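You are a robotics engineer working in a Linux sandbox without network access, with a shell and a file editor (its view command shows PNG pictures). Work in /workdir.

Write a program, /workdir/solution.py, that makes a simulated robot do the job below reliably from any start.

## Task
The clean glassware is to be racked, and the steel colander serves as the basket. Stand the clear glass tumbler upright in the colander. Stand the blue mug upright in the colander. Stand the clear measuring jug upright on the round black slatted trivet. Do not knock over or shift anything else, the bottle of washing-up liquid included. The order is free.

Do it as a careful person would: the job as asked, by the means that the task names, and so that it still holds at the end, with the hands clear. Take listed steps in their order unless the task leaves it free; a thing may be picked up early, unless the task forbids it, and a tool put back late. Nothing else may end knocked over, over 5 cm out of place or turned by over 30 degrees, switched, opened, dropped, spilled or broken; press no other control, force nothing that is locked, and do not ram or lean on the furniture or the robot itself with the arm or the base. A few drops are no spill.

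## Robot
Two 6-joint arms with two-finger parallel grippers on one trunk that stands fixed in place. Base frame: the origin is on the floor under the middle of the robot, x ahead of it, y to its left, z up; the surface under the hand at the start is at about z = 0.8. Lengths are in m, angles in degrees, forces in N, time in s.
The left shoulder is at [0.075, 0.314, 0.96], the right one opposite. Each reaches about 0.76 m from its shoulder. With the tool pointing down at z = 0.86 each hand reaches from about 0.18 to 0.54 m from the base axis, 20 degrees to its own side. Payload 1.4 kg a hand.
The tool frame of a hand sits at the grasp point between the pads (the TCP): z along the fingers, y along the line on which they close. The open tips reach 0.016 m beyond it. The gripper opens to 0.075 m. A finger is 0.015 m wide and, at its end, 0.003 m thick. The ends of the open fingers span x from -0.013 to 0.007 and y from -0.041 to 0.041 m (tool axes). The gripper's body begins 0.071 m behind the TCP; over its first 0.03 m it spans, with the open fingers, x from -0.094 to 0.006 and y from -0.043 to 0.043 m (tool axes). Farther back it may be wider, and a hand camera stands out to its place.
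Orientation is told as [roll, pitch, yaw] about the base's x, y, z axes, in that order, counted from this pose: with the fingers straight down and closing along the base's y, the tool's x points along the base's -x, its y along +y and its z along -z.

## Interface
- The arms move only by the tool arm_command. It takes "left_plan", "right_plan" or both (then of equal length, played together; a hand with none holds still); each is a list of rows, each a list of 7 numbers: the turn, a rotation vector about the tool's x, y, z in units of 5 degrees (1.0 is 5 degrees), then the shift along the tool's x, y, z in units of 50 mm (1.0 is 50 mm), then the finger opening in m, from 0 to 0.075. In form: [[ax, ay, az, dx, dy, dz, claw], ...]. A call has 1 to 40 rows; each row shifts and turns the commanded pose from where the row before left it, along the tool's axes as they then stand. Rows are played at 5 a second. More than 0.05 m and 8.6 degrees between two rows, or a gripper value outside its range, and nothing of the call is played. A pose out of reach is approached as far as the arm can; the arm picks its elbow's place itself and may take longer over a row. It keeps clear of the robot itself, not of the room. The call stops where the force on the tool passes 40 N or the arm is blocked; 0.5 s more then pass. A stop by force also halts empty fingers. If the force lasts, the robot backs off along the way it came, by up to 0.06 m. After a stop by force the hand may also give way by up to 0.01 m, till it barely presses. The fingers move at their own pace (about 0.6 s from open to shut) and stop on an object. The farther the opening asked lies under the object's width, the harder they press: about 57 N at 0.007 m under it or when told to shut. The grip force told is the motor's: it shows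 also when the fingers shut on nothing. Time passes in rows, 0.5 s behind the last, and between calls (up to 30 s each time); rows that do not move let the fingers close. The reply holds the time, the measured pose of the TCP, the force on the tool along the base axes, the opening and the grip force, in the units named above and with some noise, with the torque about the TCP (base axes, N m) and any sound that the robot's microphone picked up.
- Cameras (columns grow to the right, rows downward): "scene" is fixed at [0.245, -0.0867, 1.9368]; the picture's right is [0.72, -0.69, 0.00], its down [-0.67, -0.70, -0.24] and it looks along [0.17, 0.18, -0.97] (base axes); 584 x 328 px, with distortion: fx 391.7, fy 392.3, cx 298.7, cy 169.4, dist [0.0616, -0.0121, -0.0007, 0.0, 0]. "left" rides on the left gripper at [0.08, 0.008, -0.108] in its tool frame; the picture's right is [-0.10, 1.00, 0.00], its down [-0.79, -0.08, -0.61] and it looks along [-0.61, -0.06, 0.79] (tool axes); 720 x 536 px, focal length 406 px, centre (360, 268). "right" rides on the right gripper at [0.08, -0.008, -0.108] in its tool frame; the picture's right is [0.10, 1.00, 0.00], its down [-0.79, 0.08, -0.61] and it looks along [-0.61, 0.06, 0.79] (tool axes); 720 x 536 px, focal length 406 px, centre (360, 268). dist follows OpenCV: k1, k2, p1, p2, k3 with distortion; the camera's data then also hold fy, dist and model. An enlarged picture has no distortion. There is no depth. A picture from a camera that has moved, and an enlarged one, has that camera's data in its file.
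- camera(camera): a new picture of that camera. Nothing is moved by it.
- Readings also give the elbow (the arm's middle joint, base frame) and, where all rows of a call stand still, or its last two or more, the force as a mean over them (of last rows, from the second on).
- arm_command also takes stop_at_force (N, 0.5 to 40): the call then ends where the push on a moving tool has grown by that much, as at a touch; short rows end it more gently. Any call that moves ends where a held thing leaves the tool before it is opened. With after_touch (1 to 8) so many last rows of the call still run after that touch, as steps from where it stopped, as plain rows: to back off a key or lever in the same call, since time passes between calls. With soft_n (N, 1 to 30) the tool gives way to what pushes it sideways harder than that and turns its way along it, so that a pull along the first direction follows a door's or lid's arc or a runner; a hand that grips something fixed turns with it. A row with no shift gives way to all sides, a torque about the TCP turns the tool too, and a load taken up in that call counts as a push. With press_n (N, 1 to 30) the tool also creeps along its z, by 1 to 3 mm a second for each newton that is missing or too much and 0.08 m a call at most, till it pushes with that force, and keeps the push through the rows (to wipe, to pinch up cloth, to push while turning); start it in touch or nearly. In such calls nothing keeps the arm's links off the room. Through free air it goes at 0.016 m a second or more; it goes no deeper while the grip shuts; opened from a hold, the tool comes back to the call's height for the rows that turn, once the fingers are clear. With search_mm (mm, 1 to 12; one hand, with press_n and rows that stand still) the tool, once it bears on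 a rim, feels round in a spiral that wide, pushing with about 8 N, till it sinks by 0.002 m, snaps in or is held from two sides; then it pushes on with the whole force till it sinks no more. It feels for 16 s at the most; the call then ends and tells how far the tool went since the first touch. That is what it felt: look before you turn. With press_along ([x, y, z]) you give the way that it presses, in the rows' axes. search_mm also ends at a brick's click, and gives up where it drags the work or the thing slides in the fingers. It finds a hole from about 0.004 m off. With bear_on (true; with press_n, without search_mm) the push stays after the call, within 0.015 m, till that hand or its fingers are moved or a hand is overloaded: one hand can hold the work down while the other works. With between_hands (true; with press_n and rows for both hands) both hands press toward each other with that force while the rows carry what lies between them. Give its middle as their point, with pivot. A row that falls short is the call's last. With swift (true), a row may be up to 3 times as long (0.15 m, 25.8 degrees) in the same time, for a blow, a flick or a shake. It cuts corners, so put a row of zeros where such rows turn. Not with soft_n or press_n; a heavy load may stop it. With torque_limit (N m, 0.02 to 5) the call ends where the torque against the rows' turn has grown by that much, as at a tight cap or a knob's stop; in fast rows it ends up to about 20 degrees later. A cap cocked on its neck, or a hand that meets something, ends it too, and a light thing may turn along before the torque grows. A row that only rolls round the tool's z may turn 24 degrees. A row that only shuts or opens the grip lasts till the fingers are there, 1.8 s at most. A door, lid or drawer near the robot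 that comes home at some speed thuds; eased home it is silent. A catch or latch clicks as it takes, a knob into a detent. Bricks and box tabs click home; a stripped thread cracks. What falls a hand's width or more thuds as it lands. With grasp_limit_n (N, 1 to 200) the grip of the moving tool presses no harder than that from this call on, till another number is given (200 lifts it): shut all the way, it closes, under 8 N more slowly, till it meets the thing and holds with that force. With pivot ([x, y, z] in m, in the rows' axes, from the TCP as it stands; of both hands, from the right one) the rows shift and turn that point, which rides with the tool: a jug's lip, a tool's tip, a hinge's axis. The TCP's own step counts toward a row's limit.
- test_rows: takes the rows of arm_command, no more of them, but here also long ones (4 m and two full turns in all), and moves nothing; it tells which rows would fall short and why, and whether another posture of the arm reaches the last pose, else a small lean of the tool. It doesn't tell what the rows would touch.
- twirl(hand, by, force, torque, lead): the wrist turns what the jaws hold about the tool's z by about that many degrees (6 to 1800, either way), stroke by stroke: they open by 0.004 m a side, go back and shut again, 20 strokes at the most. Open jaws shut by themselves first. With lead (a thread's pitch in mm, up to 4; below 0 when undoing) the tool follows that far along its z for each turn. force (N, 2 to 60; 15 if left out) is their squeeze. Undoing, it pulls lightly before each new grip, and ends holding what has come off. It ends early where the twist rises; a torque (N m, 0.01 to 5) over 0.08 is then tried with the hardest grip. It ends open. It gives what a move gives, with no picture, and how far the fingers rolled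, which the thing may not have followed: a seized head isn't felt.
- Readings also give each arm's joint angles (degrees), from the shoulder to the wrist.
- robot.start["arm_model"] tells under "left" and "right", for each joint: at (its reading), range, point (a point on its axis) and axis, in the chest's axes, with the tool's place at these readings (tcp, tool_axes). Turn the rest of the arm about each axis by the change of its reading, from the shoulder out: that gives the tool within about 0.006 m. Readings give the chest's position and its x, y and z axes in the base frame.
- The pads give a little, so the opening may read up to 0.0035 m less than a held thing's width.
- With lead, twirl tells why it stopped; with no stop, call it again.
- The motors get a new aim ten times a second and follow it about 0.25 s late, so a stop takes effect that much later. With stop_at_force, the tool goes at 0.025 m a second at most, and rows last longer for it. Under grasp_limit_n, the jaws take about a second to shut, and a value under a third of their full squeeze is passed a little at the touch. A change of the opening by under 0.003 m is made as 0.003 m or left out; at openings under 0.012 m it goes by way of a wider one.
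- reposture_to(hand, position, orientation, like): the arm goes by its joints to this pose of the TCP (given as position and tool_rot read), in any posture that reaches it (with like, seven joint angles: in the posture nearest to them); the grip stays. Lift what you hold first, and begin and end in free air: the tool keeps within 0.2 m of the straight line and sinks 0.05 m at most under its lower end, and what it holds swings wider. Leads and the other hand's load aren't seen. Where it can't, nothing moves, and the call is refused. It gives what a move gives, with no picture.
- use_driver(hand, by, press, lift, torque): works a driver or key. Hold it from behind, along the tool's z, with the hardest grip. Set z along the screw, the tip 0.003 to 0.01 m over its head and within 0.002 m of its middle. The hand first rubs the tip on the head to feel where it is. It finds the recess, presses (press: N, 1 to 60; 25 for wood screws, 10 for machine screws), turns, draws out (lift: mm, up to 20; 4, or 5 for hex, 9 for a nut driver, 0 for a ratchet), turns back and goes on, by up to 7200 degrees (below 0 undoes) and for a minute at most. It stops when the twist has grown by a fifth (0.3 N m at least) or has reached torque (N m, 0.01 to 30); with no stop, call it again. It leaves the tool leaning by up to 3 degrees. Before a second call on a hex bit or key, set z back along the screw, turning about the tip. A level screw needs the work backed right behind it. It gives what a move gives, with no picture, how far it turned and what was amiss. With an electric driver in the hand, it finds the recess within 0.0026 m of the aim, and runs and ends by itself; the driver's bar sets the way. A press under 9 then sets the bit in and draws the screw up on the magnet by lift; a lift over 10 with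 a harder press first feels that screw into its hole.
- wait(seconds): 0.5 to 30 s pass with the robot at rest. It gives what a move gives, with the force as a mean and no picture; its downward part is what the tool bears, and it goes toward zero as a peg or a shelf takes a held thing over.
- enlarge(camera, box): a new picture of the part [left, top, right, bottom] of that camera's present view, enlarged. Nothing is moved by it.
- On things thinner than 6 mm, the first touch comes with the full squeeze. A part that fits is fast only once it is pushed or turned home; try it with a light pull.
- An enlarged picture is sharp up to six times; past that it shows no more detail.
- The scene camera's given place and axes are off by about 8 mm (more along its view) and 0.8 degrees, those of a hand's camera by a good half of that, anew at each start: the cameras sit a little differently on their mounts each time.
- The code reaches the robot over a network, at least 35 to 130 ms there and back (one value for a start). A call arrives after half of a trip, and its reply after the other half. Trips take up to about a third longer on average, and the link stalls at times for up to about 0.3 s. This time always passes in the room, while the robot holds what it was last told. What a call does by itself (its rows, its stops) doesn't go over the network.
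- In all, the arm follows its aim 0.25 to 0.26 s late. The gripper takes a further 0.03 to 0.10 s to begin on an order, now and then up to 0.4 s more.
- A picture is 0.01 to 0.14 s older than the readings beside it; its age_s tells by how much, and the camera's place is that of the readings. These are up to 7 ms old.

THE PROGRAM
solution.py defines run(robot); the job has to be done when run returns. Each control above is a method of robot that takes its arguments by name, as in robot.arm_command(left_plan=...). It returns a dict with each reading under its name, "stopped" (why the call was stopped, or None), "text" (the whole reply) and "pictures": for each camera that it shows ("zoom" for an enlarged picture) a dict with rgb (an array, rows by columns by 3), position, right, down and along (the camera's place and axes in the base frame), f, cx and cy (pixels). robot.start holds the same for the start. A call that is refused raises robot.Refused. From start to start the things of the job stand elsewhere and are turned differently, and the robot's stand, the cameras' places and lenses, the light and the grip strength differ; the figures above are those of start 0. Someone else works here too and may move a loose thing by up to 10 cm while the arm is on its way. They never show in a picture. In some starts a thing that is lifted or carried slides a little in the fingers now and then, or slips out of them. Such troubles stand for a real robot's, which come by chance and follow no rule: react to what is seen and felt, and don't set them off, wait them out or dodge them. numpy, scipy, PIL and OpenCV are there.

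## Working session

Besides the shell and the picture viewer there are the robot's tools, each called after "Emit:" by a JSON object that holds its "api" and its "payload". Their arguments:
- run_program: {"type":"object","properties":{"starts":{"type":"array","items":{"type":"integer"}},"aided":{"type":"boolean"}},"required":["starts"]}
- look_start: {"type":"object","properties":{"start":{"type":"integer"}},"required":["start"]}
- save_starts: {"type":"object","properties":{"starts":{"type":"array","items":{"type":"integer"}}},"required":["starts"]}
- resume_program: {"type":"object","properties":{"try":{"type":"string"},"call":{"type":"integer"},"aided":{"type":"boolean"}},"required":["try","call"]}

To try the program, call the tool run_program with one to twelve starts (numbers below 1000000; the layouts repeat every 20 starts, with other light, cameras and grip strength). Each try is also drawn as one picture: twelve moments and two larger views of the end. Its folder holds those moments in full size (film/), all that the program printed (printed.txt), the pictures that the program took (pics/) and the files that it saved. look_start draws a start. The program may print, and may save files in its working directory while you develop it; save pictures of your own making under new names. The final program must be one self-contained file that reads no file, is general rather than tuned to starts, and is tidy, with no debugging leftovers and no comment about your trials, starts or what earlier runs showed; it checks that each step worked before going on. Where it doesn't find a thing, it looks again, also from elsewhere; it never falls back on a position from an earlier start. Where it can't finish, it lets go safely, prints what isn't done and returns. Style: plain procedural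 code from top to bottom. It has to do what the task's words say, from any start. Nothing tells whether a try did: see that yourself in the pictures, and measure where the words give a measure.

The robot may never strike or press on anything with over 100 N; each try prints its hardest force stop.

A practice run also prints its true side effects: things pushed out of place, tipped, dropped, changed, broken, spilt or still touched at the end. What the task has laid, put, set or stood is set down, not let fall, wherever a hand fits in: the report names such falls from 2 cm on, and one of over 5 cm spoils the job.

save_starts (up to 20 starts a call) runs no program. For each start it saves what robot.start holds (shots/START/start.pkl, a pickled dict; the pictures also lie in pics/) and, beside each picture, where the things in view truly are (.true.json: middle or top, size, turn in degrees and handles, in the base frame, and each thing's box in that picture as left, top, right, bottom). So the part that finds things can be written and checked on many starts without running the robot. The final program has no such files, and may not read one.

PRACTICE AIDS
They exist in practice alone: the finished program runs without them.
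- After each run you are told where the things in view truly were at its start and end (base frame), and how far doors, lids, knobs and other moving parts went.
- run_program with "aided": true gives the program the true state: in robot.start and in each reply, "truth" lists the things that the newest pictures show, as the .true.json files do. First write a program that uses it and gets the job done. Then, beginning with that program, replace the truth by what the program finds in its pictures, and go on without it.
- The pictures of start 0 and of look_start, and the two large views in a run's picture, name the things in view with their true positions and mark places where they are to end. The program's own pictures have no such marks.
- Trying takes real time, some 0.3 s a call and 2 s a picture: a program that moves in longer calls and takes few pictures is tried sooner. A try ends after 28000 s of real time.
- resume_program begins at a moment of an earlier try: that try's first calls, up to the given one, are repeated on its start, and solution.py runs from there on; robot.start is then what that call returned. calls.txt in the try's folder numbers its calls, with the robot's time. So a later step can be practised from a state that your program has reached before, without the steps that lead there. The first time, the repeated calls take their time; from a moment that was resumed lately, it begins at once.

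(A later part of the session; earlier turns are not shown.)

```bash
def stand_up(robot, arm, name, spot, things):
    """Take a vessel that has tipped over by its wall and stand it on the counter again."""
    thing, others, plans = things[name], others_than(name, things), []
    standing = {"place": at_height(spot, COUNTER + HEIGHT[name]), "axis": UP}
    for side, tilt in product((1, -1), range(0, 61, 10)):
        put_cost = min(awkwardness(arm, rim_grip(name, standing, outward(arm, spot) + twist, side, tilt), others)
                       for twist in range(-60, 61, 30))
        for heading in range(0, 360, 15):
            place, axes = rim_grip(name, thing, heading, side, tilt)
            poses = (place, axes), (place - 0.07 * axes[:, 2], axes)
            if (wall_is_free(name, thing, heading, side) and lean_into_reach(arm, place, axes)[0] < 5
                    and all(clearance(pose, others) > 0.002 for pose in poses)):
                take_cost = max(awkwardness(arm, pose, others) for pose in poses)
                plans.append((take_cost + put_cost + abs(tilt - WEDGE / 2), (heading, side, tilt)))
    if not plans:
        raise Setback(f"the {name} lies with its mouth where the hand can't get in")
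    take_by_rim(robot, arm, name, thing, min(plans)[1])
    go(robot, arm, [(at_height(arm["place"], TRAVEL_HEIGHT - 0.02), true_axes(arm))], 0.02)
    stand_on_counter(robot, arm, spot, things)


def clear_hand(robot, arm, spots, things):
    """Stand whatever is still held on the counter, at the last right where the hand is, and park the arm."""
    for last in (False, False, True, True):
        try:
            if arm["held"] and arm["width"] > 0.002 and not last:
                stand_on_counter(robot, arm, spots[arm["held"]], things)
            elif arm["held"] and arm["width"] > 0.002:
                set_down(robot, arm, (at_height(arm["place"], COUNTER + 0.06), true_axes(arm)), arm["place"][2] - COUNTER - 0.05)
                let_go(robot, arm)
            arm["held"] = None
            park(robot, arm)
            return
        except (Setback, robot.Refused) as setback:
            print(f"{arm['hand']} hand: {setback}")
    raise Setback(f"the {arm['hand']} hand can't get clear")


# ---------------------------------------------------------------- the jug

def turn_jug(robot, arm, spot, things):
    """Lift the jug a little by its wall and stand it, at or toward its first spot, with the handle to the arm."""
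    jug, others, plans = things["jug"], others_than("jug", things), []
    out = outward(arm, jug["place"])
    parts = (0, 0.5, 1) if apart(spot, jug["place"]) > 0.02 else (0,)
    for twist, side, tilt, askew, part in product(range(-110, 111, 10), (1, -1), (12, 22, 32), (-15, 0, 15, 30, 45), parts):
        heading, by = out + twist, wrap(out + askew + 180 - jug["yaw"])
        if wall_is_free("jug", jug, heading, side) and abs(twist + by) < 111:
            shift = part * at_height(spot - jug["place"], 0)
            poses = [rim_grip("jug", dict(jug, place=jug["place"] + done * shift + 0.01 * UP), heading + done * by, side, tilt)
                     for done in (0, 0.5, 1)]
            cost = max(awkwardness(arm, pose, others) for pose in poses)
            plans.append((cost + 0.7 * abs(askew - 10) + 0.3 * tilt - 20 * part, heading, side, tilt, by, part))
    if not plans:
        raise Setback("no grip turns the jug's handle toward the arm")
    _, heading, side, tilt, by, part = min(plans)
    shift = part * at_height(spot - jug["place"], 0)
    jug = take_by_rim(robot, arm, "jug", jug, (heading, side, tilt))

    lifted = jug["place"] + 0.07 * UP
    pivot = lifted + shift
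    if "colander" in others:
        colander = others["colander"]["place"]
        pivot = pivot + max(0, 0.28 - apart(pivot, colander)) * unit(bearing(pivot - colander))
    stations = [(lifted, 0)] + [(pivot, done) for done in np.linspace(0, 1, int(abs(by) / 7) + 2)]
    stations += [(lifted + shift, 1), (jug["place"] + shift, 1)]
    way = [rim_grip("jug", dict(jug, place=place), heading + done * by, side, tilt) for place, done in stations]
    go(robot, arm, way[:1], 0.015)
    go(robot, arm, way[1:-1])
    check_hold(hand_view(robot, arm), arm)
    set_down(robot, arm, standing_on(arm, jug["place"] + shift - HEIGHT["jug"] * UP, way[-1][1]))
    let_go(robot, arm)


def rack_jug(robot, arm, spot, things):
    """Carry the jug to the trivet by its handle. Returns False if it had to be turned for that instead."""
    jug, trivet, others = things["jug"], things["trivet"], others_than("jug", things)
    goal = trivet["place"] + (HEIGHT["jug"] + 0.01) * UP
    _, heading, tilt = min((awkwardness(arm, handle_grip(goal, heading, tilt), others) + 2 * tilt, heading, tilt)
                           for heading in outward(arm, goal) + np.arange(-10, 36, 5) for tilt in range(40, 62, 3))
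    if awkwardness(arm, handle_grip(jug["place"], jug["yaw"] + 180, tilt), others) > 85:
        turn_jug(robot, arm, spot, things)
        return False

    above = jug["place"] + 0.09 * unit(jug["yaw"]) + 0.075 * UP
    travel(robot, arm, (above, facing(jug["yaw"] + 180, 20)), opening=0.065)
    seen = look_at(hand_view(robot, arm), arm, "jug", jug)
    place, axes = handle_grip(seen["place"], seen["yaw"] + 180, tilt)
    back = 0.03 * unit(seen["yaw"])
    go(robot, arm, [(place + back + 0.08 * UP, axes), (place + back + 0.03 * UP, axes)])
    if np.linalg.norm(moved_by(robot, "jug", jug)) > 0.008:
        raise Setback("the jug has been moved")
    close_on(robot, arm, "jug", seen, (place, axes), HANDLE_SQUEEZE, (0.014, 0.03))
    go(robot, arm, [(at_height(place, TRAVEL_HEIGHT), axes)], 0.015)
    slid, swing = check_hold(hand_view(robot, arm), arm)
    if slid > 0.025 or swing > 13:
        raise Setback("the jug has slid in the fingers")

    # The hand's and the scene camera's views of the jug differ about as their views of the trivet do.
    # The jug lands a little short, since the arm springs forward as the trivet takes the weight.
    foot = trivet["place"] + seen["place"] - jug["place"] - 0.008 * unit(heading)
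    place, axes = standing_on(arm, foot, facing(heading, tilt))
    go(robot, arm, [(at_height(place - 0.02 * unit(heading), TRAVEL_HEIGHT - 0.02), axes)], 0.02)
    foot = foot + moved_by(robot, "trivet", trivet)
    if check_hold(hand_view(robot, arm), arm)[1] > 20:
        raise Setback("the jug has swung in the fingers")
    place = standing_on(arm, foot, axes)[0]
    set_down(robot, arm, (place, axes), 0.045)
    let_go(robot, arm, 0.08 * UP - 0.04 * unit(heading))
    return True


# ---------------------------------------------------------------- the mug and the tumbler

def handle_in_way(yaw, free_side):
    """A cost for a mug's handle that points at the tumbler's spot or at the colander's near wall."""
    return 3 * max(0, abs(abs(wrap(yaw - free_side)) - 105) - 20)


def rack_cup(robot, arm, name, things):
    """Stand the mug or the tumbler in the colander.

    Its flat floor takes only one of them: the first goes to the floor's edge, and the second
    close beside it, where the bowl's slope and the first one hold it upright.
    """
    thing, others, skew = things[name], others_than(name, things), arm["skew"]
    floor = things["colander"]["place"] - COLANDER_DEPTH * UP
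    partner = "mug" if name == "tumbler" else "tumbler"
    second, out = is_home(partner, things), outward(arm, floor)
    free_side = out + 135
    foot, axis = floor - 0.023 * unit(free_side), UP
    if second:
        neighbour = middle(partner, things[partner])
        free_side = bearing(floor + 0.004 * unit(free_side) - neighbour)
        foot = neighbour + 0.08 * unit(free_side)
        raised = max(0, apart(foot, floor) - 0.025)
        foot = at_height(foot, floor[2] + raised)
        if raised > 0.01:  # the slope will push the foot toward the neighbour
            axis = turn(3 * unit(free_side - 90)) @ UP

    plans, standing = [], {"place": foot + HEIGHT[name] * UP, "axis": UP}
    for side, tilt in product((1, -1), (20, 24, 29, 35)):
        takes = [(awkwardness(arm, rim_grip(name, thing, heading, side, tilt), others), heading)
                 for heading in outward(arm, thing["place"]) + np.arange(-80, 81, 10)
                 if wall_is_free(name, thing, heading, side)]
        puts = [(awkwardness(arm, rim_grip(name, standing, heading, side, tilt), {}), heading)
                for heading in out + np.arange(-90, 91, 10)
                if not second or abs(wrap(heading + 90 * side - free_side)) < 80]
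        for (take_cost, take), (put_cost, put) in product(takes, puts):
            in_way = handle_in_way(thing["yaw"] + put - take, free_side) if name == "mug" else 0
            plans.append((take_cost + 2 * put_cost + in_way + 4 * tilt, side, tilt, take, put))
    _, side, tilt, take, put = min(plans)

    take_by_rim(robot, arm, name, thing, (take, side, tilt))
    over_rim = floor[2] + COLANDER_DEPTH + 0.055
    go(robot, arm, [(at_height(arm["place"], over_rim + 0.065), true_axes(arm))], 0.02)
    if check_hold(hand_view(robot, arm), arm)[0] > 0.022:
        raise Setback(f"the {name} has slid to the fingertips")
    arm["skew"] = skew
    go(robot, arm, [standing_on(arm, at_height(foot, over_rim), facing(put, tilt))], 0.025)
    shift = moved_by(robot, "colander", things["colander"])
    foot = foot + shift
    go(robot, arm, [standing_on(arm, at_height(foot, over_rim - 0.02), facing(put, tilt), axis)], 0.02)
    view = hand_view(robot, arm)
    check_hold(view, arm)
    if second:
        expected = dict(things[partner], place=things[partner]["place"] + shift)
        seen = sight(view, arm, partner, [expected], (0.017, 0.017, 0.017))
        if seen["score"] > 0.6:
            foot = foot + seen["place"] - expected["place"]
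    set_down(robot, arm, standing_on(arm, foot, facing(put, tilt), axis))
    let_go(robot, arm)


# ---------------------------------------------------------------- the job

def is_racked(name, things):
    return is_home(name, things) and slant(things[name]["axis"]) < UPRIGHT


def nearest_arm(arms, names, things):
    return min(arms, key=lambda arm: sum(apart(MOUNT[arm["hand"]], things[n]["place"]) for n in names if n in things))


def work_on(robot, arms, name, spots, things):
    """Take the next step with a vessel. Returns True if it was set down where it belongs."""
    arm = nearest_arm(arms, (name, HOME[name]), things)
    if slant(things[name]["axis"]) > UPRIGHT:
        stand_up(robot, arm, name, spots[name], things)
        return False
    if name == "jug":
        return rack_jug(robot, arm, spots[name], things)
    rack_cup(robot, arm, name, things)
    return True


def run(robot):
    arms = [new_arm(robot, hand) for hand in MOUNT]
    tries, placed = dict.fromkeys(HOME, 0), dict.fromkeys(HOME, False)
    things, spots = {}, {}
    try:
        for _ in range(3 * TRIES):
            for arm in arms:
                clear_hand(robot, arm, spots, things)
            things = survey(robot)
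            try:
                for name in RADIUS:
                    if name not in things and tries.get(name, 0) < TRIES:
                        search_by_hand(robot, arms, name, things)
                for name in HOME:
                    if name in things and HOME[name] in things:
                        spots.setdefault(name, middle(name, things[name]))
                    else:
                        tries[name] += TRIES // 2 + 1
                if "colander" in things and (placed["jug"] or tries["jug"] >= TRIES):
                    look_into_colander(robot, arms[0], things)
                open_names = [name for name in HOME if tries[name] < TRIES and not (placed[name] and is_racked(name, things))]
                if not open_names:
                    break
                name = open_names[0]
                if name in things and HOME[name] in things:
                    tries[name], placed[name] = tries[name] + 1, False
                    placed[name] = work_on(robot, arms, name, spots, things)
            except (Setback, robot.Refused) as setback:
                print(f"Setback: {setback}")
        for arm in arms:
            clear_hand(robot, arm, spots, things)
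    except (Setback, robot.Refused) as setback:
        print(f"Giving up: {setback}")
    for name, home in HOME.items():
        if not is_racked(name, things):
            print(f"Not done: the {name} is not seen standing at the {home}.")
''')
sub(W,'''def rack_cup(robot, arm, name, *a):
    CUR[:] = [name] + (['mug'] if name != 'mug' else []) + ['colander']; say('== rack', name); return _cup(robot, arm, name, *a)
def rack_jug(*a):
    CUR[:] = ['jug', 'trivet']; say('== rack jug'); return _jug(*a)
''','''def work_on(robot, arms, name, *a):
    CUR[:] = [name] + (['mug'] if name == 'tumbler' else []); say('== work', name); return _work(robot, arms, name, *a)
spy('check_hold', lambda a, r: f"{a[1]['held']} slid {r[0]*1000:.0f} swung {r[1]:.0f} depth {a[1]['hold'][0] @ a[1]['hold'][1][:, 2] * 1000:.0f}")
''')
sub(W,'_cup, _jug, _run = rack_cup, rack_jug, run','_work, _run = work_on, run')
sub(W,'''f"{n[:3]} {t['place']} {t['score']:.2f}"''','''f"{n[:3]} {t['place']} {t['score']:.2f}" + (f" TIP{slant(t['axis']):.0f}@{bearing(t['axis']):.0f}" if slant(t['axis']) > 1 else '')''')
F='/workdir/dev/fake.py'
sub(F,"def sight(view,arm,name,thing,spread): return dict(W[name],axis=thing['axis'])","def sight(view,arm,name,g,spread): return dict(W[name])")
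sub(F,"W[n].update(place=p+R@a,yaw=bearing((R@A)[:,0]),tilt=slant((R@A)[:,2]))","W[n].update(thing_at(p+R@a,R@A),tilt=slant((R@A)[:,2]))")
sub(F,"p=p+max(0,z-q[2])*UP;","p=p+max(0,z-q[2])*UP*(slant((R@A)[:,2])<30);")
sub(F,"        if r[6]>0: s.held=None","        if r[6]>0 and s.held: W[s.held[0]]['axis']=UP\n        if r[6]>0: s.held=None")
s=open(F).read().replace('close_at','close_on'); open(F,'w').write(s)
between(F,'def desc','def close_on','''def desc(arm):
    n=F.held[0]; j=joints(arm,arm['place'],arm['axes'][None])[:,0]
    return f"{n[:3]} r{polar(arm,arm['place'])[1]*100:.0f} ro{j[2]:.0f} ti{180-slant(arm['axes'][:,2]):.0f} g{clearance((arm['place'],arm['axes']),others_than(n,W))*1000:.0f}"
''')
E
python3 dev/fake.py | cut -c1-230
```

```text
0 173s cpu 0.8 | jug r42 ro82 ti12 g61 > r32 ro55 ti12 g71 L0 | jug r29 ro21 ti40 g83 > r60 ro0 ti40 g29 L0 | mug r30 ro14 ti20 g53 > r47 ro6 ti20 g7 L0 | tum r49 ro4 ti20 g47 > r42 ro0 ti18 g-11 L3
1 172s cpu 0.9 | jug r39 ro64 ti12 g94 > r31 ro18 ti12 g94 L0 | jug r26 ro22 ti40 g83 > r58 ro0 ti40 g71 L0 | mug r28 ro17 ti20 g27 > r38 ro13 ti20 g13 L0 | tum r36 ro5 ti20 g47 > r34 ro2 ti18 g-11 L3
2 182s cpu 0.9 | jug r44 ro54 ti12 g45 > r35 ro54 ti12 g48 L0 | jug r32 ro19 ti40 g83 > r59 ro15 ti40 g23 L0 | mug r39 ro70 ti20 g3 > r54 ro2 ti20 g25 L0 | tum r41 ro5 ti20 g47 > r49 ro2 ti18 g-11 L3
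3 177s cpu 0.9 | jug r40 ro55 ti12 g61 > r33 ro27 ti12 g94 L0 | jug r28 ro21 ti46 g83 > r63 ro14 ti46 g31 L0 | mug r34 ro26 ti20 g42 > r53 ro2 ti20 g25 L0 | tum r46 ro4 ti20 g47 > r47 ro1 ti18 g-11 L3
4 176s cpu 1.0 | jug r38 ro45 ti12 g94 > r45 ro38 ti12 g94 L0 | jug r34 ro0 ti55 g74 > r67 ro12 ti55 g36 L0 | mug r34 ro6 ti20 g35 > r54 ro2 ti20 g25 L0 | tum r42 ro5 ti20 g47 > r48 ro2 ti18 g-11 L3
5 177s cpu 0.9 | jug r46 ro63 ti12 g94 > r38 ro27 ti12 g94 L0 | jug r33 ro18 ti49 g84 > r65 ro0 ti49 g31 L0 | mug r42 ro83 ti20 g36 > r50 ro4 ti20 g10 L0 | tum r46 ro4 ti20 g47 > r45 ro1 ti18 g-11 L3
6 169s cpu 1.1 | jug r42 ro34 ti12 g94 > r48 ro35 ti12 g94 L0 | jug r38 ro0 ti43 g83 > r61 ro0 ti43 g40 L0 | mug r35 ro35 ti20 g51 > r51 ro2 ti20 g25 L0 | tum r55 ro4 ti20 g47 > r46 ro1 ti18 g-11 L3
7 134s cpu 0.5 | jug r36 ro41 ti43 g64 > r62 ro5 ti43 g21 L0 | mug r31 ro4 ti20 g53 > r49 ro2 ti20 g25 L0 | tum r47 ro4 ti20 g47 > r44 ro1 ti18 g-11 L3
8 175s cpu 0.7 | jug r44 ro91 ti12 g85 > r36 ro17 ti12 g94 L0 | jug r30 ro20 ti40 g83 > r60 ro10 ti40 g23 L0 | mug r35 ro25 ti20 g27 > r51 ro4 ti20 g10 L0 | tum r50 ro4 ti20 g47 > r46 ro1 ti18 g-11 L3
9 175s cpu 0.7 | jug r41 ro91 ti12 g43 > r32 ro23 ti12 g94 L0 | jug r27 ro21 ti43 g83 > r61 ro15 ti43 g21 L0 | mug r38 ro15 ti20 g53 > r52 ro2 ti20 g25 L0 | tum r41 ro5 ti20 g47 > r46 ro1 ti18 g-11 L3
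10 139s cpu 0.5 | jug r36 ro46 ti46 g56 > r63 ro0 ti46 g36 L0 | mug r34 ro25 ti20 g53 > r53 ro5 ti20 g7 L0 | tum r50 ro4 ti20 g47 > r47 ro1 ti18 g-11 L3
11 171s cpu 0.6 | jug r44 ro73 ti12 g94 > r33 ro87 ti12 g94 L0 | jug r33 ro65 ti58 g66 > r68 ro0 ti58 g84 L0 | mug r39 ro5 ti20 g53 > r49 ro2 ti20 g25 L0 | tum r52 ro4 ti20 g47 > r43 ro1 ti18 g-11 L3
12 175s cpu 1.0 | jug r36 ro44 ti12 g68 > r44 ro43 ti12 g94 L0 | jug r32 ro0 ti40 g80 > r59 ro10 ti40 g23 L0 | mug r27 ro36 ti20 g53 > r53 ro5 ti20 g7 L0 | tum r45 ro4 ti20 g47 > r47 ro1 ti18 g-11 L3
13 136s cpu 0.6 | jug r33 ro39 ti43 g83 > r62 ro5 ti43 g21 L0 | mug r38 ro74 ti20 g31 > r49 ro2 ti20 g25 L0 | tum r46 ro4 ti20 g47 > r44 ro1 ti18 g-11 L3
14 176s cpu 0.6 | jug r40 ro36 ti12 g69 > r33 ro95 ti12 g61 L0 | jug r33 ro62 ti40 g83 > r60 ro10 ti40 g23 L0 | mug r36 ro84 ti20 g41 > r51 ro8 ti20 g25 L0 | tum r49 ro4 ti20 g47 > r46 ro1 ti18 g-11 L3
15 137s cpu 0.5 | jug r35 ro11 ti40 g83 > r60 ro10 ti40 g23 L0 | mug r30 ro14 ti20 g53 > r52 ro2 ti20 g25 L0 | tum r48 ro4 ti20 g47 > r46 ro1 ti18 g-11 L3
16 138s cpu 0.5 | jug r31 ro82 ti43 g70 > r62 ro5 ti43 g21 L0 | mug r40 ro15 ti20 g53 > r52 ro2 ti20 g25 L0 | tum r44 ro4 ti20 g47 > r46 ro1 ti18 g-11 L3
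17 171s cpu 1.0 | jug r37 ro28 ti12 g94 > r33 ro20 ti12 g94 L0 | jug r28 ro21 ti40 g83 > r58 ro0 ti40 g29 L0 | mug r40 ro74 ti20 g50 > r49 ro4 ti20 g10 L0 | tum r49 ro4 ti20 g47 > r44 ro1 ti18 g-11 L3
18 186s cpu 0.7 | jug r44 ro100 ti12 g43 > r35 ro25 ti12 g94 L0 | jug r30 ro20 ti46 g83 > r63 ro14 ti46 g19 L0 | mug r42 ro82 ti20 g3 > r55 ro8 ti20 g25 L0 | tum r47 ro4 ti20 g47 > r50 ro2 ti18 g-12 L3
19 177s cpu 0.7 | jug r39 ro99 ti12 g94 > r29 ro21 ti12 g94 L0 | jug r25 ro23 ti40 g83 > r59 ro15 ti40 g23 L0 | mug r40 ro34 ti20 g25 > r54 ro8 ti20 g25 L0 | tum r48 ro4 ti20 g47 > r49 ro2 ti18 g-11 L3
```

```bash
cd /workdir && cat build.sh && wc -l src/* && cat src/a_head.py src/b_see.py
```

```text
#!/bin/sh
cd /workdir; cat src/[a-e]_*.py > solution.py
[ "$1" = dev ] && cat dev/wrap.py >> solution.py
python3 -c "import ast;ast.parse(open('/workdir/solution.py').read())"
  126 src/a_head.py
  142 src/b_see.py
  144 src/c_arm.py
  160 src/d_find.py
  365 src/e_job.py
  937 total
"""Stand the measuring jug on the trivet, and the mug and the tumbler in the colander.

Things are found by matching their known outlines to the edges in a picture: first in the
scene camera, then from close by in a hand camera. A thing's place is the middle of its rim.
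Lengths are in metres and angles in degrees.
"""
from itertools import product

import cv2
import numpy as np
from scipy.spatial.transform import Rotation

UP = np.array([0.0, 0.0, 1.0])
COUNTER = 0.8

# The things: radius of the rim, height, and radius with the handles.
RADIUS = {"colander": 0.117, "trivet": 0.09, "mug": 0.038, "jug": 0.059, "tumbler": 0.039}
HEIGHT = {"colander": 0.125, "trivet": 0.018, "mug": 0.095, "jug": 0.145, "tumbler": 0.092}
GIRTH = {"colander": 0.15, "trivet": 0.09, "mug": 0.077, "jug": 0.101, "tumbler": 0.04}
FOOT_RADIUS = {"mug": 0.0365, "jug": 0.05, "tumbler": 0.035}
# The colander's inside: its depth, and its radius at some heights from the rim.
COLANDER_DEPTH = 0.103
BOWL = (-COLANDER_DEPTH, -0.05, 0.0), (0.055, 0.095, 0.108)
# How well its outline must match for a thing to count as seen.
LEAST_SCORE = {"colander": 0.55, "trivet": 0.55, "mug": 0.7, "jug": 0.42, "tumbler": 0.48}
# Where each thing belongs, and about how high over the counter its foot stands there.
HOME = {"jug": "trivet", "mug": "colander", "tumbler": "colander"}
RAISED = {"jug": 0.018, "mug": 0.022, "tumbler": 0.052}

# The arms: foot of the first joint, link lengths, and the tool's axes with the fingers down.
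MOUNT = {"left": np.array([0.06, 0.3, 0.96]), "right": np.array([0.06, -0.3, 0.96])}
SHOULDER, UPPER_ARM, FOREARM, WRIST, HAND, CRANK = 0.02, 0.264, 0.2522, 0.074, 0.1663, 0.044
FOREARM_BEND = 13.75
LEANS = np.array(sorted(np.arange(-30, 60, 0.5), key=abs))
FINGERS_DOWN = np.diag([-1.0, 1.0, -1.0])
# A finger is a flat wedge with one edge along the tool's z: its angle, and its point if it were sharp.
WEDGE, WEDGE_POINT = 45, np.array([0.007, 0.0, 0.028])
# Balls (tool x, y, z, radius) that stand for the fingers, the gripper's body, the wrist and the camera.
HAND_BALLS = np.array([[0, 0.022, 0.008, 0.008], [0, -0.022, 0.008, 0.008],
                       [-0.012, 0.03, -0.025, 0.016], [-0.012, -0.03, -0.025, 0.016],
                       [-0.012, 0.03, -0.06, 0.021], [-0.012, -0.03, -0.06, 0.021],
                       [-0.075, 0.03, -0.065, 0.021], [-0.075, -0.03, -0.065, 0.021],
                       [-0.044, 0, -0.115, 0.032], [-0.044, 0, -0.17, 0.045],
                       [0.04, 0, -0.117, 0.012], [0.085, 0, -0.116, 0.02]])

TRAVEL_HEIGHT = 1.07
# The fingers go into a vessel till they are this wide at its rim.
PINCH_SPAN = {"jug": 0.055, "mug": 0.046, "tumbler": 0.048}
# Squeeze in N: gentle on a wall, and all there is on the jug's handle, where the weight has leverage.
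WALL_SQUEEZE = {"jug": 22, "mug": 14, "tumbler": 14}
HANDLE_SQUEEZE = 200
UPRIGHT = 12
TRIES = 7


class Setback(Exception):
    """A step did not work as planned."""


# ---------------------------------------------------------------- geometry

def unit(angle):
    return np.array([np.cos(np.radians(angle)), np.sin(np.radians(angle)), 0.0])


def bearing(vector):
    return np.degrees(np.arctan2(vector[1], vector[0]))


def wrap(angle):
    return (angle + 180) % 360 - 180


def at_height(point, z):
    return np.array([point[0], point[1], z])


def apart(a, b):
    """Level distance between points."""
    return np.linalg.norm((a - b)[..., :2], axis=-1)


def turn(vector):
    return Rotation.from_rotvec(vector, degrees=True).as_matrix()


def slant(axis):
    return np.degrees(np.arccos(np.clip(axis[2], -1, 1)))


def tipped_to(axis):
    """The shortest turn from straight up to the axis."""
    return turn(slant(axis) * unit(bearing(axis) + 90))


def frame_of(thing):
    """A thing's own axes: z out of its mouth, x toward its handle."""
    return tipped_to(thing["axis"]) @ turn(thing["yaw"] * UP)


def thing_at(place, frame):
    return {"place": place, "axis": frame[:, 2], "yaw": bearing(tipped_to(frame[:, 2]).T @ frame[:, 0])}


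def middle(name, thing):
    return thing["place"] - HEIGHT[name] / 2 * thing["axis"]


def top(name, thing):
    return thing["place"][2] + RADIUS[name] * np.hypot(*thing["axis"][:2])


def swung(thing, rotation, pivot):
    """A thing turned about a point."""
    return {**thing, **thing_at(pivot + rotation @ (thing["place"] - pivot), rotation @ frame_of(thing))}


def tool_axes(angles):
    return Rotation.from_euler("xyz", angles, degrees=True).as_matrix() @ FINGERS_DOWN


def facing(heading, tilt):
    """Tool axes with the fingers swung out from straight down toward the heading."""
    return tool_axes([0, -tilt, heading])


# ---------------------------------------------------------------- pictures

def project(view, points):
    """Pixel places of points in a picture without distortion."""
    ray = (points - view["position"]) @ np.array([view["right"], view["down"], view["along"]]).T
    return view["f"] * ray[..., :2] / np.maximum(ray[..., 2:], 0.01) + [view["cx"], view["cy"]]


def with_edges(picture):
    """Add each pixel's edge direction (angle doubled), scaled so that faint edges count too."""
    image = cv2.GaussianBlur(np.sqrt(picture["rgb"].astype(np.float32) + 4), (0, 0), 0.8)
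    gx, gy = cv2.Sobel(image, -1, 1, 0), cv2.Sobel(image, -1, 0, 1)
    strength = np.sqrt((gx * gx + gy * gy).sum(2) + 1e-6)
    level = cv2.GaussianBlur(strength, (0, 0), 3) + 1.5 * np.median(strength)
    edges = np.dstack([(gy * gy - gx * gx).sum(2), -2 * (gx * gy).sum(2)])
    return dict(picture, edges=edges / (strength * level)[..., None])


def stitch(tiles, size):
    """Join enlarged parts of one camera's view; the first tile is the top left one."""
    whole = dict(tiles[0], rgb=np.zeros((size[1], size[0], 3), np.uint8),
                 edges=np.zeros((size[1], size[0], 2), np.float32))
    for tile in tiles:
        scale = whole["f"] / tile["f"]
        shift = [whole[key] - 0.5 - scale * (tile[key] - 0.5) for key in ("cx", "cy")]
        for key in ("rgb", "edges"):
            cv2.warpAffine(tile[key], np.column_stack([scale * np.eye(2), shift]), size, whole[key],
                           borderMode=cv2.BORDER_TRANSPARENT)
    return whole


def ring(radius, z=0.0, count=48, span=180):
    return np.array([radius * unit(a) + z * UP for a in np.linspace(-span, span, count + 1)])


def outline(name, eye=None):
    """A thing's edges as short strokes in its own axes: its rings, and more if the eye's place is given."""
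    radius, foot = RADIUS[name], 0.004 - HEIGHT[name]
    lines = [ring(radius)]
    if name == "colander":
        lines += [ring(0.1105, 0, 20)]
    elif name == "trivet":
        lines += [ring(0.081, 0, 30)]
    elif name != "mug":
        lines += [ring(FOOT_RADIUS[name], foot, 22)]
    if eye is not None and name in FOOT_RADIUS and np.hypot(*eye[:2]) > max(1.3 * radius, 0.5 * abs(eye[2])):
        half = np.degrees(np.arccos(radius / np.hypot(*eye[:2])))
        for flank in (unit(bearing(eye) - half), unit(bearing(eye) + half)):
            lines += [np.linspace(radius * flank, FOOT_RADIUS[name] * flank + foot * UP, 15) + 0.0004 * flank]
        if name == "mug":
            lines += [ring(FOOT_RADIUS[name], foot, 14, half) @ turn(bearing(eye) * UP).T]
    if eye is not None and name == "tumbler":
        lines += [0.932 * line for line in lines]
    if eye is not None and name == "jug":
        lines[0] = ring(radius, 0, 40, 135)
        for side in (-1, 1):
            spout = np.linspace([-0.0417, side * 0.0417, 0], [-0.0695, side * 0.008, 0], 8)
            strap = np.linspace([0.06, side * 0.0108, -0.012], [0.088, side * 0.0108, -0.012], 9)
            bar = np.linspace([0.096, side * 0.0105, -0.025], [0.093, side * 0.0095, -0.1], 7)
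            lines += [spout, strap, bar]
    return np.concatenate([np.stack([line[:-1], line[1:]], 1) for line in lines])


def outline_from(view, name, thing):
    return outline(name, frame_of(thing).T @ (view["position"] - thing["place"]))


def softened(view, place, length):
    """The picture's edges, blurred by the given length at that place."""
    pixels = max(round(4 * length * view["f"] / np.linalg.norm(place - view["position"])) / 4, 0.5)
    blurred = view.setdefault("blurred", {})
    if pixels not in blurred:
        blurred[pixels] = cv2.GaussianBlur(view["edges"], (0, 0), pixels)
    return blurred[pixels]


def support(view, edges, strokes, places, axes=np.eye(3)):
    """How well the edges run along an outline, for each of many poses of it."""
    lens = np.array([view["right"], view["down"], view["along"]])
    offsets = ((places - view["position"]) @ lens.T).astype(np.float32)[..., None]
    ends = [(lens @ axes @ strokes[:, end].T).astype(np.float32) + offsets for end in (0, 1)]
    first, last = [view["f"] * ray[:, :2] / np.maximum(ray[:, 2:], 0.01) for ray in ends]
    middle, (dx, dy) = (first + last - 1) / 2, (last - first).swapaxes(0, 1)
    seen = cv2.remap(edges, middle[:, 0] + view["cx"], middle[:, 1] + view["cy"], cv2.INTER_LINEAR)
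    along = seen[..., 0] * (dx * dx - dy * dy) + seen[..., 1] * 2 * dx * dy
    return (along / (dx * dx + dy * dy + 1e-9)).mean(1)


def likely_poses(view, strokes, guess, spread, count, step=0.004):
    """The best separate matches of an outline on a grid that spreads out from a guess."""
    axes = [m + step * np.arange(-int(s / step), int(s / step) + 1) for m, s in zip(guess["place"], spread)]
    places = np.stack(np.meshgrid(*axes), -1).reshape(-1, 3)
    edges, frame = softened(view, guess["place"], step / 2), frame_of(guess)
    scores = np.concatenate([support(view, edges, strokes, places[i:i + 500], frame)
                             for i in range(0, len(places), 500)])
    best = []
    for _ in range(count):
        best.append(dict(guess, place=places[scores.argmax()], score=scores.max()))
        scores[apart(places, best[-1]["place"]) < 0.015] = -np.inf
    return best


def refine(view, strokes, thing, rise, lean):
    """Fit an outline closely; rise and lean say how free its height and its tilt are."""
    chance, frame = np.random.default_rng(0), frame_of(thing)
    mean = np.array([*thing["place"], 0, 0, 0])
    variance = np.diag(np.square([0.003, 0.003, rise, lean, lean, 3]))
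    for blur in (0.002, 0.0012, 0.0008, 0.0005):
        edges = softened(view, thing["place"], blur)
        for _ in range(4):
            poses = chance.multivariate_normal(mean, variance, 300, check_valid="ignore")
            scores = support(view, edges, strokes, poses[:, :3], frame @ turn(poses[:, 3:]))
            best = poses[np.argsort(-scores)[:40]]
            variance = (best - mean).T @ (best - mean) / len(best)
            mean = best.mean(0)
    return dict(thing_at(mean[:3], frame @ turn(mean[3:])), score=scores.max())


def best_of(fits, count):
    return sorted(fits, key=lambda fit: -fit["score"])[:count]


def match(view, name, guesses, spread, lean):
    """The best fit of a thing within the spread about any of the guesses."""
    rough = [pose for guess in guesses for pose in likely_poses(view, outline_from(view, name, guess), guess, spread, 3)]
    fits = [refine(view, outline_from(view, name, pose), pose, min(spread[2], 0.003), lean) for pose in best_of(rough, 3)]
    return best_of(fits, 1)[0]


def colours(view, points):
    """The colours at rows of points, with the picture's colour cast taken out."""
    sample = view["rgb"][::8, ::8].reshape(-1, 3) + 6.0
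    cast = np.median(sample / sample.mean(1, keepdims=True), 0)
    pixels = (project(view, points) - 0.5).astype(np.float32)
    return np.moveaxis((cv2.remap(view["rgb"], pixels, None, cv2.INTER_LINEAR) + 6.0) / cast, -1, 0)


def is_blue(view, points):
    red, green, blue = colours(view, points)
    return (blue > 1.2 * red) & (blue > 1.22 * green)
```

```bash
cd /workdir && cat src/c_arm.py src/d_find.py
```

```text
# ---------------------------------------------------------------- moving an arm

def outward(arm, place):
    return bearing(place - MOUNT[arm["hand"]])


def joints(arm, place, axes):
    """The elbow's bend and the wrist's nod and roll, for each of several orientations at one place."""
    across, along = axes[:, :, 0], axes[:, :, 2]
    wrist = place - CRANK * across - HAND * along - MOUNT[arm["hand"]]
    radius = np.hypot(wrist[:, 0], wrist[:, 1])
    out = wrist * [1, 1, 0] / radius[:, None]
    pitch = np.arctan2((along * out).sum(1), along[:, 2]) % (2 * np.pi)
    ahead, high = radius - SHOULDER - WRIST * np.sin(pitch), wrist[:, 2] - WRIST * np.cos(pitch)
    stretch = (ahead ** 2 + high ** 2 - UPPER_ARM ** 2 - FOREARM ** 2) / (2 * UPPER_ARM * FOREARM)
    elbow = np.arccos(np.clip(stretch, -1, 1))
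    shoulder = np.arctan2(ahead, high) - np.arctan2(FOREARM * np.sin(elbow), UPPER_ARM + FOREARM * np.cos(elbow))
    unrolled = np.cos(pitch)[:, None] * out - np.sin(pitch)[:, None] * UP
    roll = np.arccos(np.clip((unrolled * across).sum(1), -1, 1))
    return np.degrees([elbow, pitch - shoulder - elbow, roll])


def lean_into_reach(arm, place, axes):
    """The least swing of the fingers, outward or inward, that brings a pose into reach, and its axes."""
    leaned = turn(LEANS[:, None] * unit(outward(arm, place) - 90)) @ axes
    elbow, nod, roll = joints(arm, place, leaned)
    good = np.flatnonzero((elbow > 18) & (elbow < 159) & (abs(nod - FOREARM_BEND) < 85) & (roll < 114))
    return (abs(LEANS[good[0]]), leaned[good[0]]) if len(good) else (np.inf, None)


def clearance(pose, obstacles):
    """How near the hand comes to the counter or to any of the things."""
    balls = pose[0] + HAND_BALLS[:, :3] @ pose[1].T
    gaps = balls[:, 2] - COUNTER
    for name, thing in obstacles.items():
        off, above = apart(balls, middle(name, thing)), balls[:, 2] - top(name, thing)
        beside = off - GIRTH[name]
        if name == "colander":
            beside = np.maximum(beside, np.interp(above, *BOWL) - off)
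        gaps = np.minimum(gaps, np.maximum(beside, above))
    return (gaps - HAND_BALLS[:, 3]).min()


def awkwardness(arm, pose, obstacles):
    """A cost for a hand pose that is twisted, hard to reach or close to other things."""
    place, axes = pose
    roll = joints(arm, place, axes[None])[2, 0]
    return roll + 8 * lean_into_reach(arm, place, axes)[0] + 4000 * max(0, 0.025 - clearance(pose, obstacles))


def take_readings(arm, reply):
    hand = arm["hand"]
    arm["place"] = np.array(reply[hand + "_position"])
    arm["axes"] = tool_axes(reply[hand + "_tool_rot"])
    arm["width"] = reply[hand + "_width"]


def new_arm(robot, hand):
    """An arm's state. The skew turns true directions into those that its motors tell."""
    arm = {"hand": hand, "opening": 0.075, "skew": np.eye(3), "held": None}
    take_readings(arm, robot.start)
    arm["aim"] = arm["place"], arm["axes"]
    return arm


def true_axes(arm):
    return arm["skew"].T @ arm["axes"]


def polar(arm, place):
    """A place as bearing, distance and height from the arm's foot."""
    return np.array([outward(arm, place), apart(place, MOUNT[arm["hand"]]), place[2]])


def wrist_turn(arm, pose):
    """The turn about the tool's axes from the arm's aim to a pose, less the whole arm's swing."""
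    start, frame = arm["aim"]
    swing = turn((outward(arm, pose[0]) - outward(arm, start)) * UP)
    return Rotation.from_matrix((swing @ frame).T @ arm["skew"] @ pose[1]).as_rotvec(degrees=True)


def rows_to(arm, place, axes, step):
    """Rows that take the arm's aim straight to a near pose; more of them where the elbow would whip."""
    start, frame = arm["aim"]
    spin = Rotation.from_matrix(frame.T @ axes).as_rotvec(degrees=True)
    bend = abs(joints(arm, place, axes[None]) - joints(arm, start, frame[None]))[0, 0]
    count = int(max(np.linalg.norm(place - start) / 0.049, np.linalg.norm(spin) / 8.5, bend / (250 * step))) + 1
    shifts = [(frame @ turn(spin * i / count)).T @ (place - start) / count for i in range(count)]
    arm["aim"] = place, axes
    return [(spin / count / 5).tolist() + (shift / 0.05).tolist() + [arm["opening"]] for shift in shifts]


def go(robot, arm, way, step=0.04, opening=None, **options):
    """Move through the poses of the way, at most one step a row, leaning where the reach asks for it."""
    if opening is not None:
        arm["opening"] = opening
    planned, rows = dict(arm), []
    for pose in way:
        start, frame = planned["aim"]
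        first, last, spin = polar(arm, start), polar(arm, pose[0]), wrist_turn(planned, pose)
        length = max(np.linalg.norm(pose[0] - start), 0.005 * np.linalg.norm(spin))
        for part in np.linspace(0, 1, int(length / step) + 2)[1:]:
            out, distance, height = first + part * (last - first)
            place = at_height(MOUNT[arm["hand"]] + distance * unit(out), height)
            axes = lean_into_reach(arm, place, turn((out - first[0]) * UP) @ frame @ turn(part * spin))[1]
            if axes is None:
                raise Setback("the way is out of reach")
            rows += rows_to(planned, place, axes, step)
    rows.append([0, 0, 0, 0, 0, 0, arm["opening"]])
    for i in range(0, len(rows), 40):
        reply = robot.arm_command(**{arm["hand"] + "_plan": rows[i:i + 40]}, **options)
        take_readings(arm, reply)
        if reply["stopped"] or "out of reach" in reply["text"]:
            arm["aim"] = arm["place"], arm["axes"]
            raise Setback(reply["stopped"] or "the arm fell short")
    arm["aim"] = planned["aim"]


def made_up(arm, pose, most):
    """A pose that was just aimed at, overshot by as much as the soft arm lags behind it."""
    place, axes = pose
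    lag = arm["skew"].T @ arm["aim"][1] @ true_axes(arm).T
    return place + np.clip(place - arm["place"], -most, most), lag @ axes


def travel(robot, arm, pose, step=0.04, opening=None):
    """Go up, across above everything on the counter, and down to a pose; a long turn unwinds the wrist first."""
    way = [(at_height(pose[0], TRAVEL_HEIGHT), pose[1]), pose]
    if np.linalg.norm(wrist_turn(arm, pose)) > 115:
        halfway = at_height((arm["place"] + pose[0]) / 2, TRAVEL_HEIGHT)
        way.insert(0, (halfway, facing(outward(arm, halfway), 35)))
    if arm["place"][2] < TRAVEL_HEIGHT - 0.03:
        way.insert(0, (at_height(arm["place"], TRAVEL_HEIGHT - 0.02), true_axes(arm)))
    go(robot, arm, way, step, opening)


def park(robot, arm):
    """Take the hand to its own side, clear of the counter and of the scene camera's view."""
    heading = 70 if arm["hand"] == "left" else -70
    place = at_height(MOUNT[arm["hand"]] + 0.27 * unit(heading), TRAVEL_HEIGHT)
    if np.linalg.norm(arm["place"] - place) > 0.03:
        travel(robot, arm, (place, facing(heading, 15)))


# ---------------------------------------------------------------- finding the things

def enlarged(robot, box):
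    return with_edges(robot.enlarge(camera="scene", box=[int(edge) for edge in box])["pictures"]["zoom"])


def hand_view(robot, arm):
    return with_edges(robot.camera(camera=arm["hand"])["pictures"][arm["hand"]])


def view_from_above(robot, arm, place):
    out = outward(arm, place)
    travel(robot, arm, (at_height(place - 0.1 * unit(out), 1.025), facing(out, 20)), opening=0.075)
    return hand_view(robot, arm)


def is_home(name, things):
    """Whether a vessel is at its trivet or colander, upright or not."""
    if name not in things or HOME[name] not in things:
        return False
    return apart(middle(name, things[name]), things[HOME[name]]["place"]) < (0.04 if name == "jug" else 0.09)


def could_be(view, name, thing, things):
    """Tell a thing from other round ones by where it is and by its colours: none is green or yellow."""
    place = middle(name, thing)
    if min(apart(place, mount) for mount in MOUNT.values()) > (0.88 if name in ("jug", "trivet") else 0.7):
        return False
    if any(apart(place, middle(other, things[other])) < RADIUS[other] + 0.02 for other in things if other != HOME.get(name)):
        return False
    centre = thing["place"] if slant(thing["axis"]) < 45 else place
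    red, green, blue = colours(view, centre + [ring(RADIUS[name] * part) for part in np.linspace(0.15, 0.85, 6)])
    if np.mean((green > 0.75 * red) & (green > 1.6 * blue)) > 0.2:
        return False
    return name != "mug" or is_blue(view, centre + [ring(radius) for radius in np.arange(0.036, 0.073, 0.003)]).mean() > 0.035


def with_handle(view, name, thing, rise, lean):
    """Add the way that the handle points."""
    yaws = np.arange(-180.0, 180, 3)
    frames = tipped_to(thing["axis"]) @ turn(yaws[:, None] * UP)
    if name == "mug":
        handle = np.array([[0.05, 0, -0.012], [0.057, 0, -0.012], [0.066, 0, -0.025], [0.07, 0, -0.025], [0.072, 0, -0.045]])
        blue = is_blue(view, thing["place"] + handle @ frames.swapaxes(1, 2)).sum(1)
        eye = (view["position"] - thing["place"]) / np.linalg.norm(view["position"] - thing["place"])
        blue = blue * (0.5 + abs(frames[:, :, 1] @ eye))  # blue counts more where the body isn't behind it
        return dict(thing, yaw=yaws[sum(np.roll(blue, k) for k in range(-2, 3)).argmax()])
    if name == "jug":
        scores = support(view, softened(view, thing["place"], 0.001), outline(name, UP), thing["place"][None], frames)
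        thing = dict(thing, yaw=yaws[scores.argmax()])
        return dict(refine(view, outline_from(view, name, thing), thing, rise, lean), score=thing["score"])
    return thing


def find_standing(view, name, things, centre, spread, lean=0.0):
    """Search a picture for an upright thing, on the counter or where it belongs. None if it isn't there."""
    strokes, fits, rise = outline(name), [], min(spread[2], 0.003)
    guess = {"place": at_height(centre, COUNTER + HEIGHT[name]), "axis": UP, "yaw": 0.0}
    for thing in likely_poses(view, strokes, guess, spread, 8):
        home = things.get(HOME.get(name))
        if home and not rise and apart(thing["place"], home["place"]) < RADIUS[HOME[name]]:
            ray = view["position"] - thing["place"]
            thing["place"] = thing["place"] + ray * RAISED[name] / ray[2]
        if could_be(view, name, thing, things):
            fits.append(refine(view, strokes, thing, rise, lean))
    fits = [fit for fit in best_of(fits, 1) if fit["score"] > LEAST_SCORE[name]]
    return with_handle(view, name, fits[0], rise, lean) if fits else None


def find_fallen(view, name, things):
    """Search the scene for a vessel that lies on the counter, or leans or lies in the colander."""
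    areas = [([0.45, y, COUNTER + RADIUS[name] - 0.002], [0.22, 0.2, 0], 87) for y in (-0.25, 0.15, 0.55)]
    if "colander" in things:
        areas += [(things["colander"]["place"] - 0.05 * UP, [0.06, 0.06, 0], tip) for tip in range(20, 111, 10)]
    rough = []
    for (centre, spread, tip), way in product(areas, range(0, 360, 10)):
        guess = swung({"place": centre + HEIGHT[name] / 2 * UP, "axis": UP, "yaw": way - 90.0}, turn(tip * unit(way)), centre)
        rough += likely_poses(view, outline_from(view, name, guess)[::2], guess, spread, 2)
    rough = best_of([thing for thing in best_of(rough, 300) if could_be(view, name, thing, things)], 16)
    fits = [refine(view, outline_from(view, name, thing), thing, 0.0, 4.0) for thing in rough]
    fits = [fit for fit in best_of(fits, 1) if fit["score"] > LEAST_SCORE[name]]
    return with_handle(view, name, fits[0], 0.0, 2.0) if fits else None


def survey(robot):
    """All things that the scene camera shows."""
    tiles = [enlarged(robot, [x, y, x + 200, y + 112]) for x in (0, 192, 384) for y in (0, 108, 216)]
    view, things = stitch(tiles, (1752, 984)), {}
    for name in RADIUS:
        thing = find_standing(view, name, things, [0.55, 0.1], [0.36, 0.64, 0])
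        if thing is None and name in HOME:
            thing = find_fallen(view, name, things)
        if thing:
            things[name] = dict(thing, surveyed=thing)
    return things


def moved_by(robot, name, thing):
    """How far the scene camera now shows a thing from where it was surveyed."""
    if "surveyed" not in thing:
        return np.zeros(3)
    before, scene = thing["surveyed"], robot.camera(camera="scene")["pictures"]["scene"]
    centre = project(scene, before["place"])
    half = (RADIUS[name] + 0.1) * scene["f"] / np.linalg.norm(before["place"] - scene["position"])
    view = enlarged(robot, np.clip([centre - half, centre + half], 0, scene["rgb"].shape[1::-1]).ravel())
    now = match(view, name, [before], [0.12, 0.12, 0], 0.0)
    return now["place"] - before["place"] if now["score"] > LEAST_SCORE[name] else np.zeros(3)


def sight(view, arm, name, guesses, spread):
    """A thing as a hand camera shows it near one of the guesses, with the arm's skew taken out."""
    skew, hand = arm["skew"], arm["place"]
    seen = match(view, name, [swung(guess, skew, hand) for guess in guesses], spread, 2.0)
    return {**guesses[0], **swung(seen, skew.T, hand)}


def look_at(view, arm, name, thing, level=True, spread=(0.04, 0.04, 0.025)):
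    """Sight a thing that must be there. If it stands level, learn from it how skew the hand is."""
    guesses = [thing]
    if not level:
        guesses += [swung(thing, turn(frame_of(thing) @ unit(way) * tip), middle(name, thing))
                    for tip, step in ((9, 60), (19, 30)) for way in range(0, 360, step)]
    seen = sight(view, arm, name, guesses, spread)
    if seen["score"] < LEAST_SCORE[name] or level and slant(arm["skew"] @ seen["axis"]) > 12:
        raise Setback(f"the {name} isn't where it was seen before")
    if level:
        arm["skew"] = tipped_to(arm["skew"] @ seen["axis"])
        seen = dict(swung(seen, tipped_to(seen["axis"]).T, arm["place"]), axis=UP)
    return seen


def search_by_hand(robot, arms, name, things):
    """Add a thing that the scene camera doesn't show, looking over the counter with the hand cameras."""
    for arm in arms:
        for distance, heading in ((0.4, 20), (0.4, -8), (0.4, -36), (0.6, -25), (0.55, 5)):
            centre = MOUNT[arm["hand"]] + distance * unit(heading if arm["hand"] == "left" else -heading)
            view = view_from_above(robot, arm, centre)
            thing = find_standing(view, name, things, centre, [0.18, 0.18, 0.02], 2.0)
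            if thing and slant(thing["axis"]) < 10:
                arm["skew"] = tipped_to(thing["axis"])
                thing = sight(view, arm, name, [swung(thing, arm["skew"].T, arm["place"])], (0.01, 0.01, 0.01))
                if thing["score"] > LEAST_SCORE[name] and abs(thing["place"][2] - COUNTER - HEIGHT[name]) < 0.025:
                    things[name] = dict(thing, axis=UP)
                    break
        park(robot, arm)
        if name in things:
            return


def look_into_colander(robot, arm, things):
    """See the colander from close by, and how the vessels in it stand."""
    inside = [name for name in ("mug", "tumbler") if is_home(name, things)]
    before = things["colander"]
    view = view_from_above(robot, arm, before["place"])
    things["colander"] = look_at(view, arm, "colander", before)
    for name in inside:
        expected = dict(things[name], place=things[name]["place"] + things["colander"]["place"] - before["place"])
        things[name] = look_at(view, arm, name, expected, False, (0.017, 0.017, 0.033))
```

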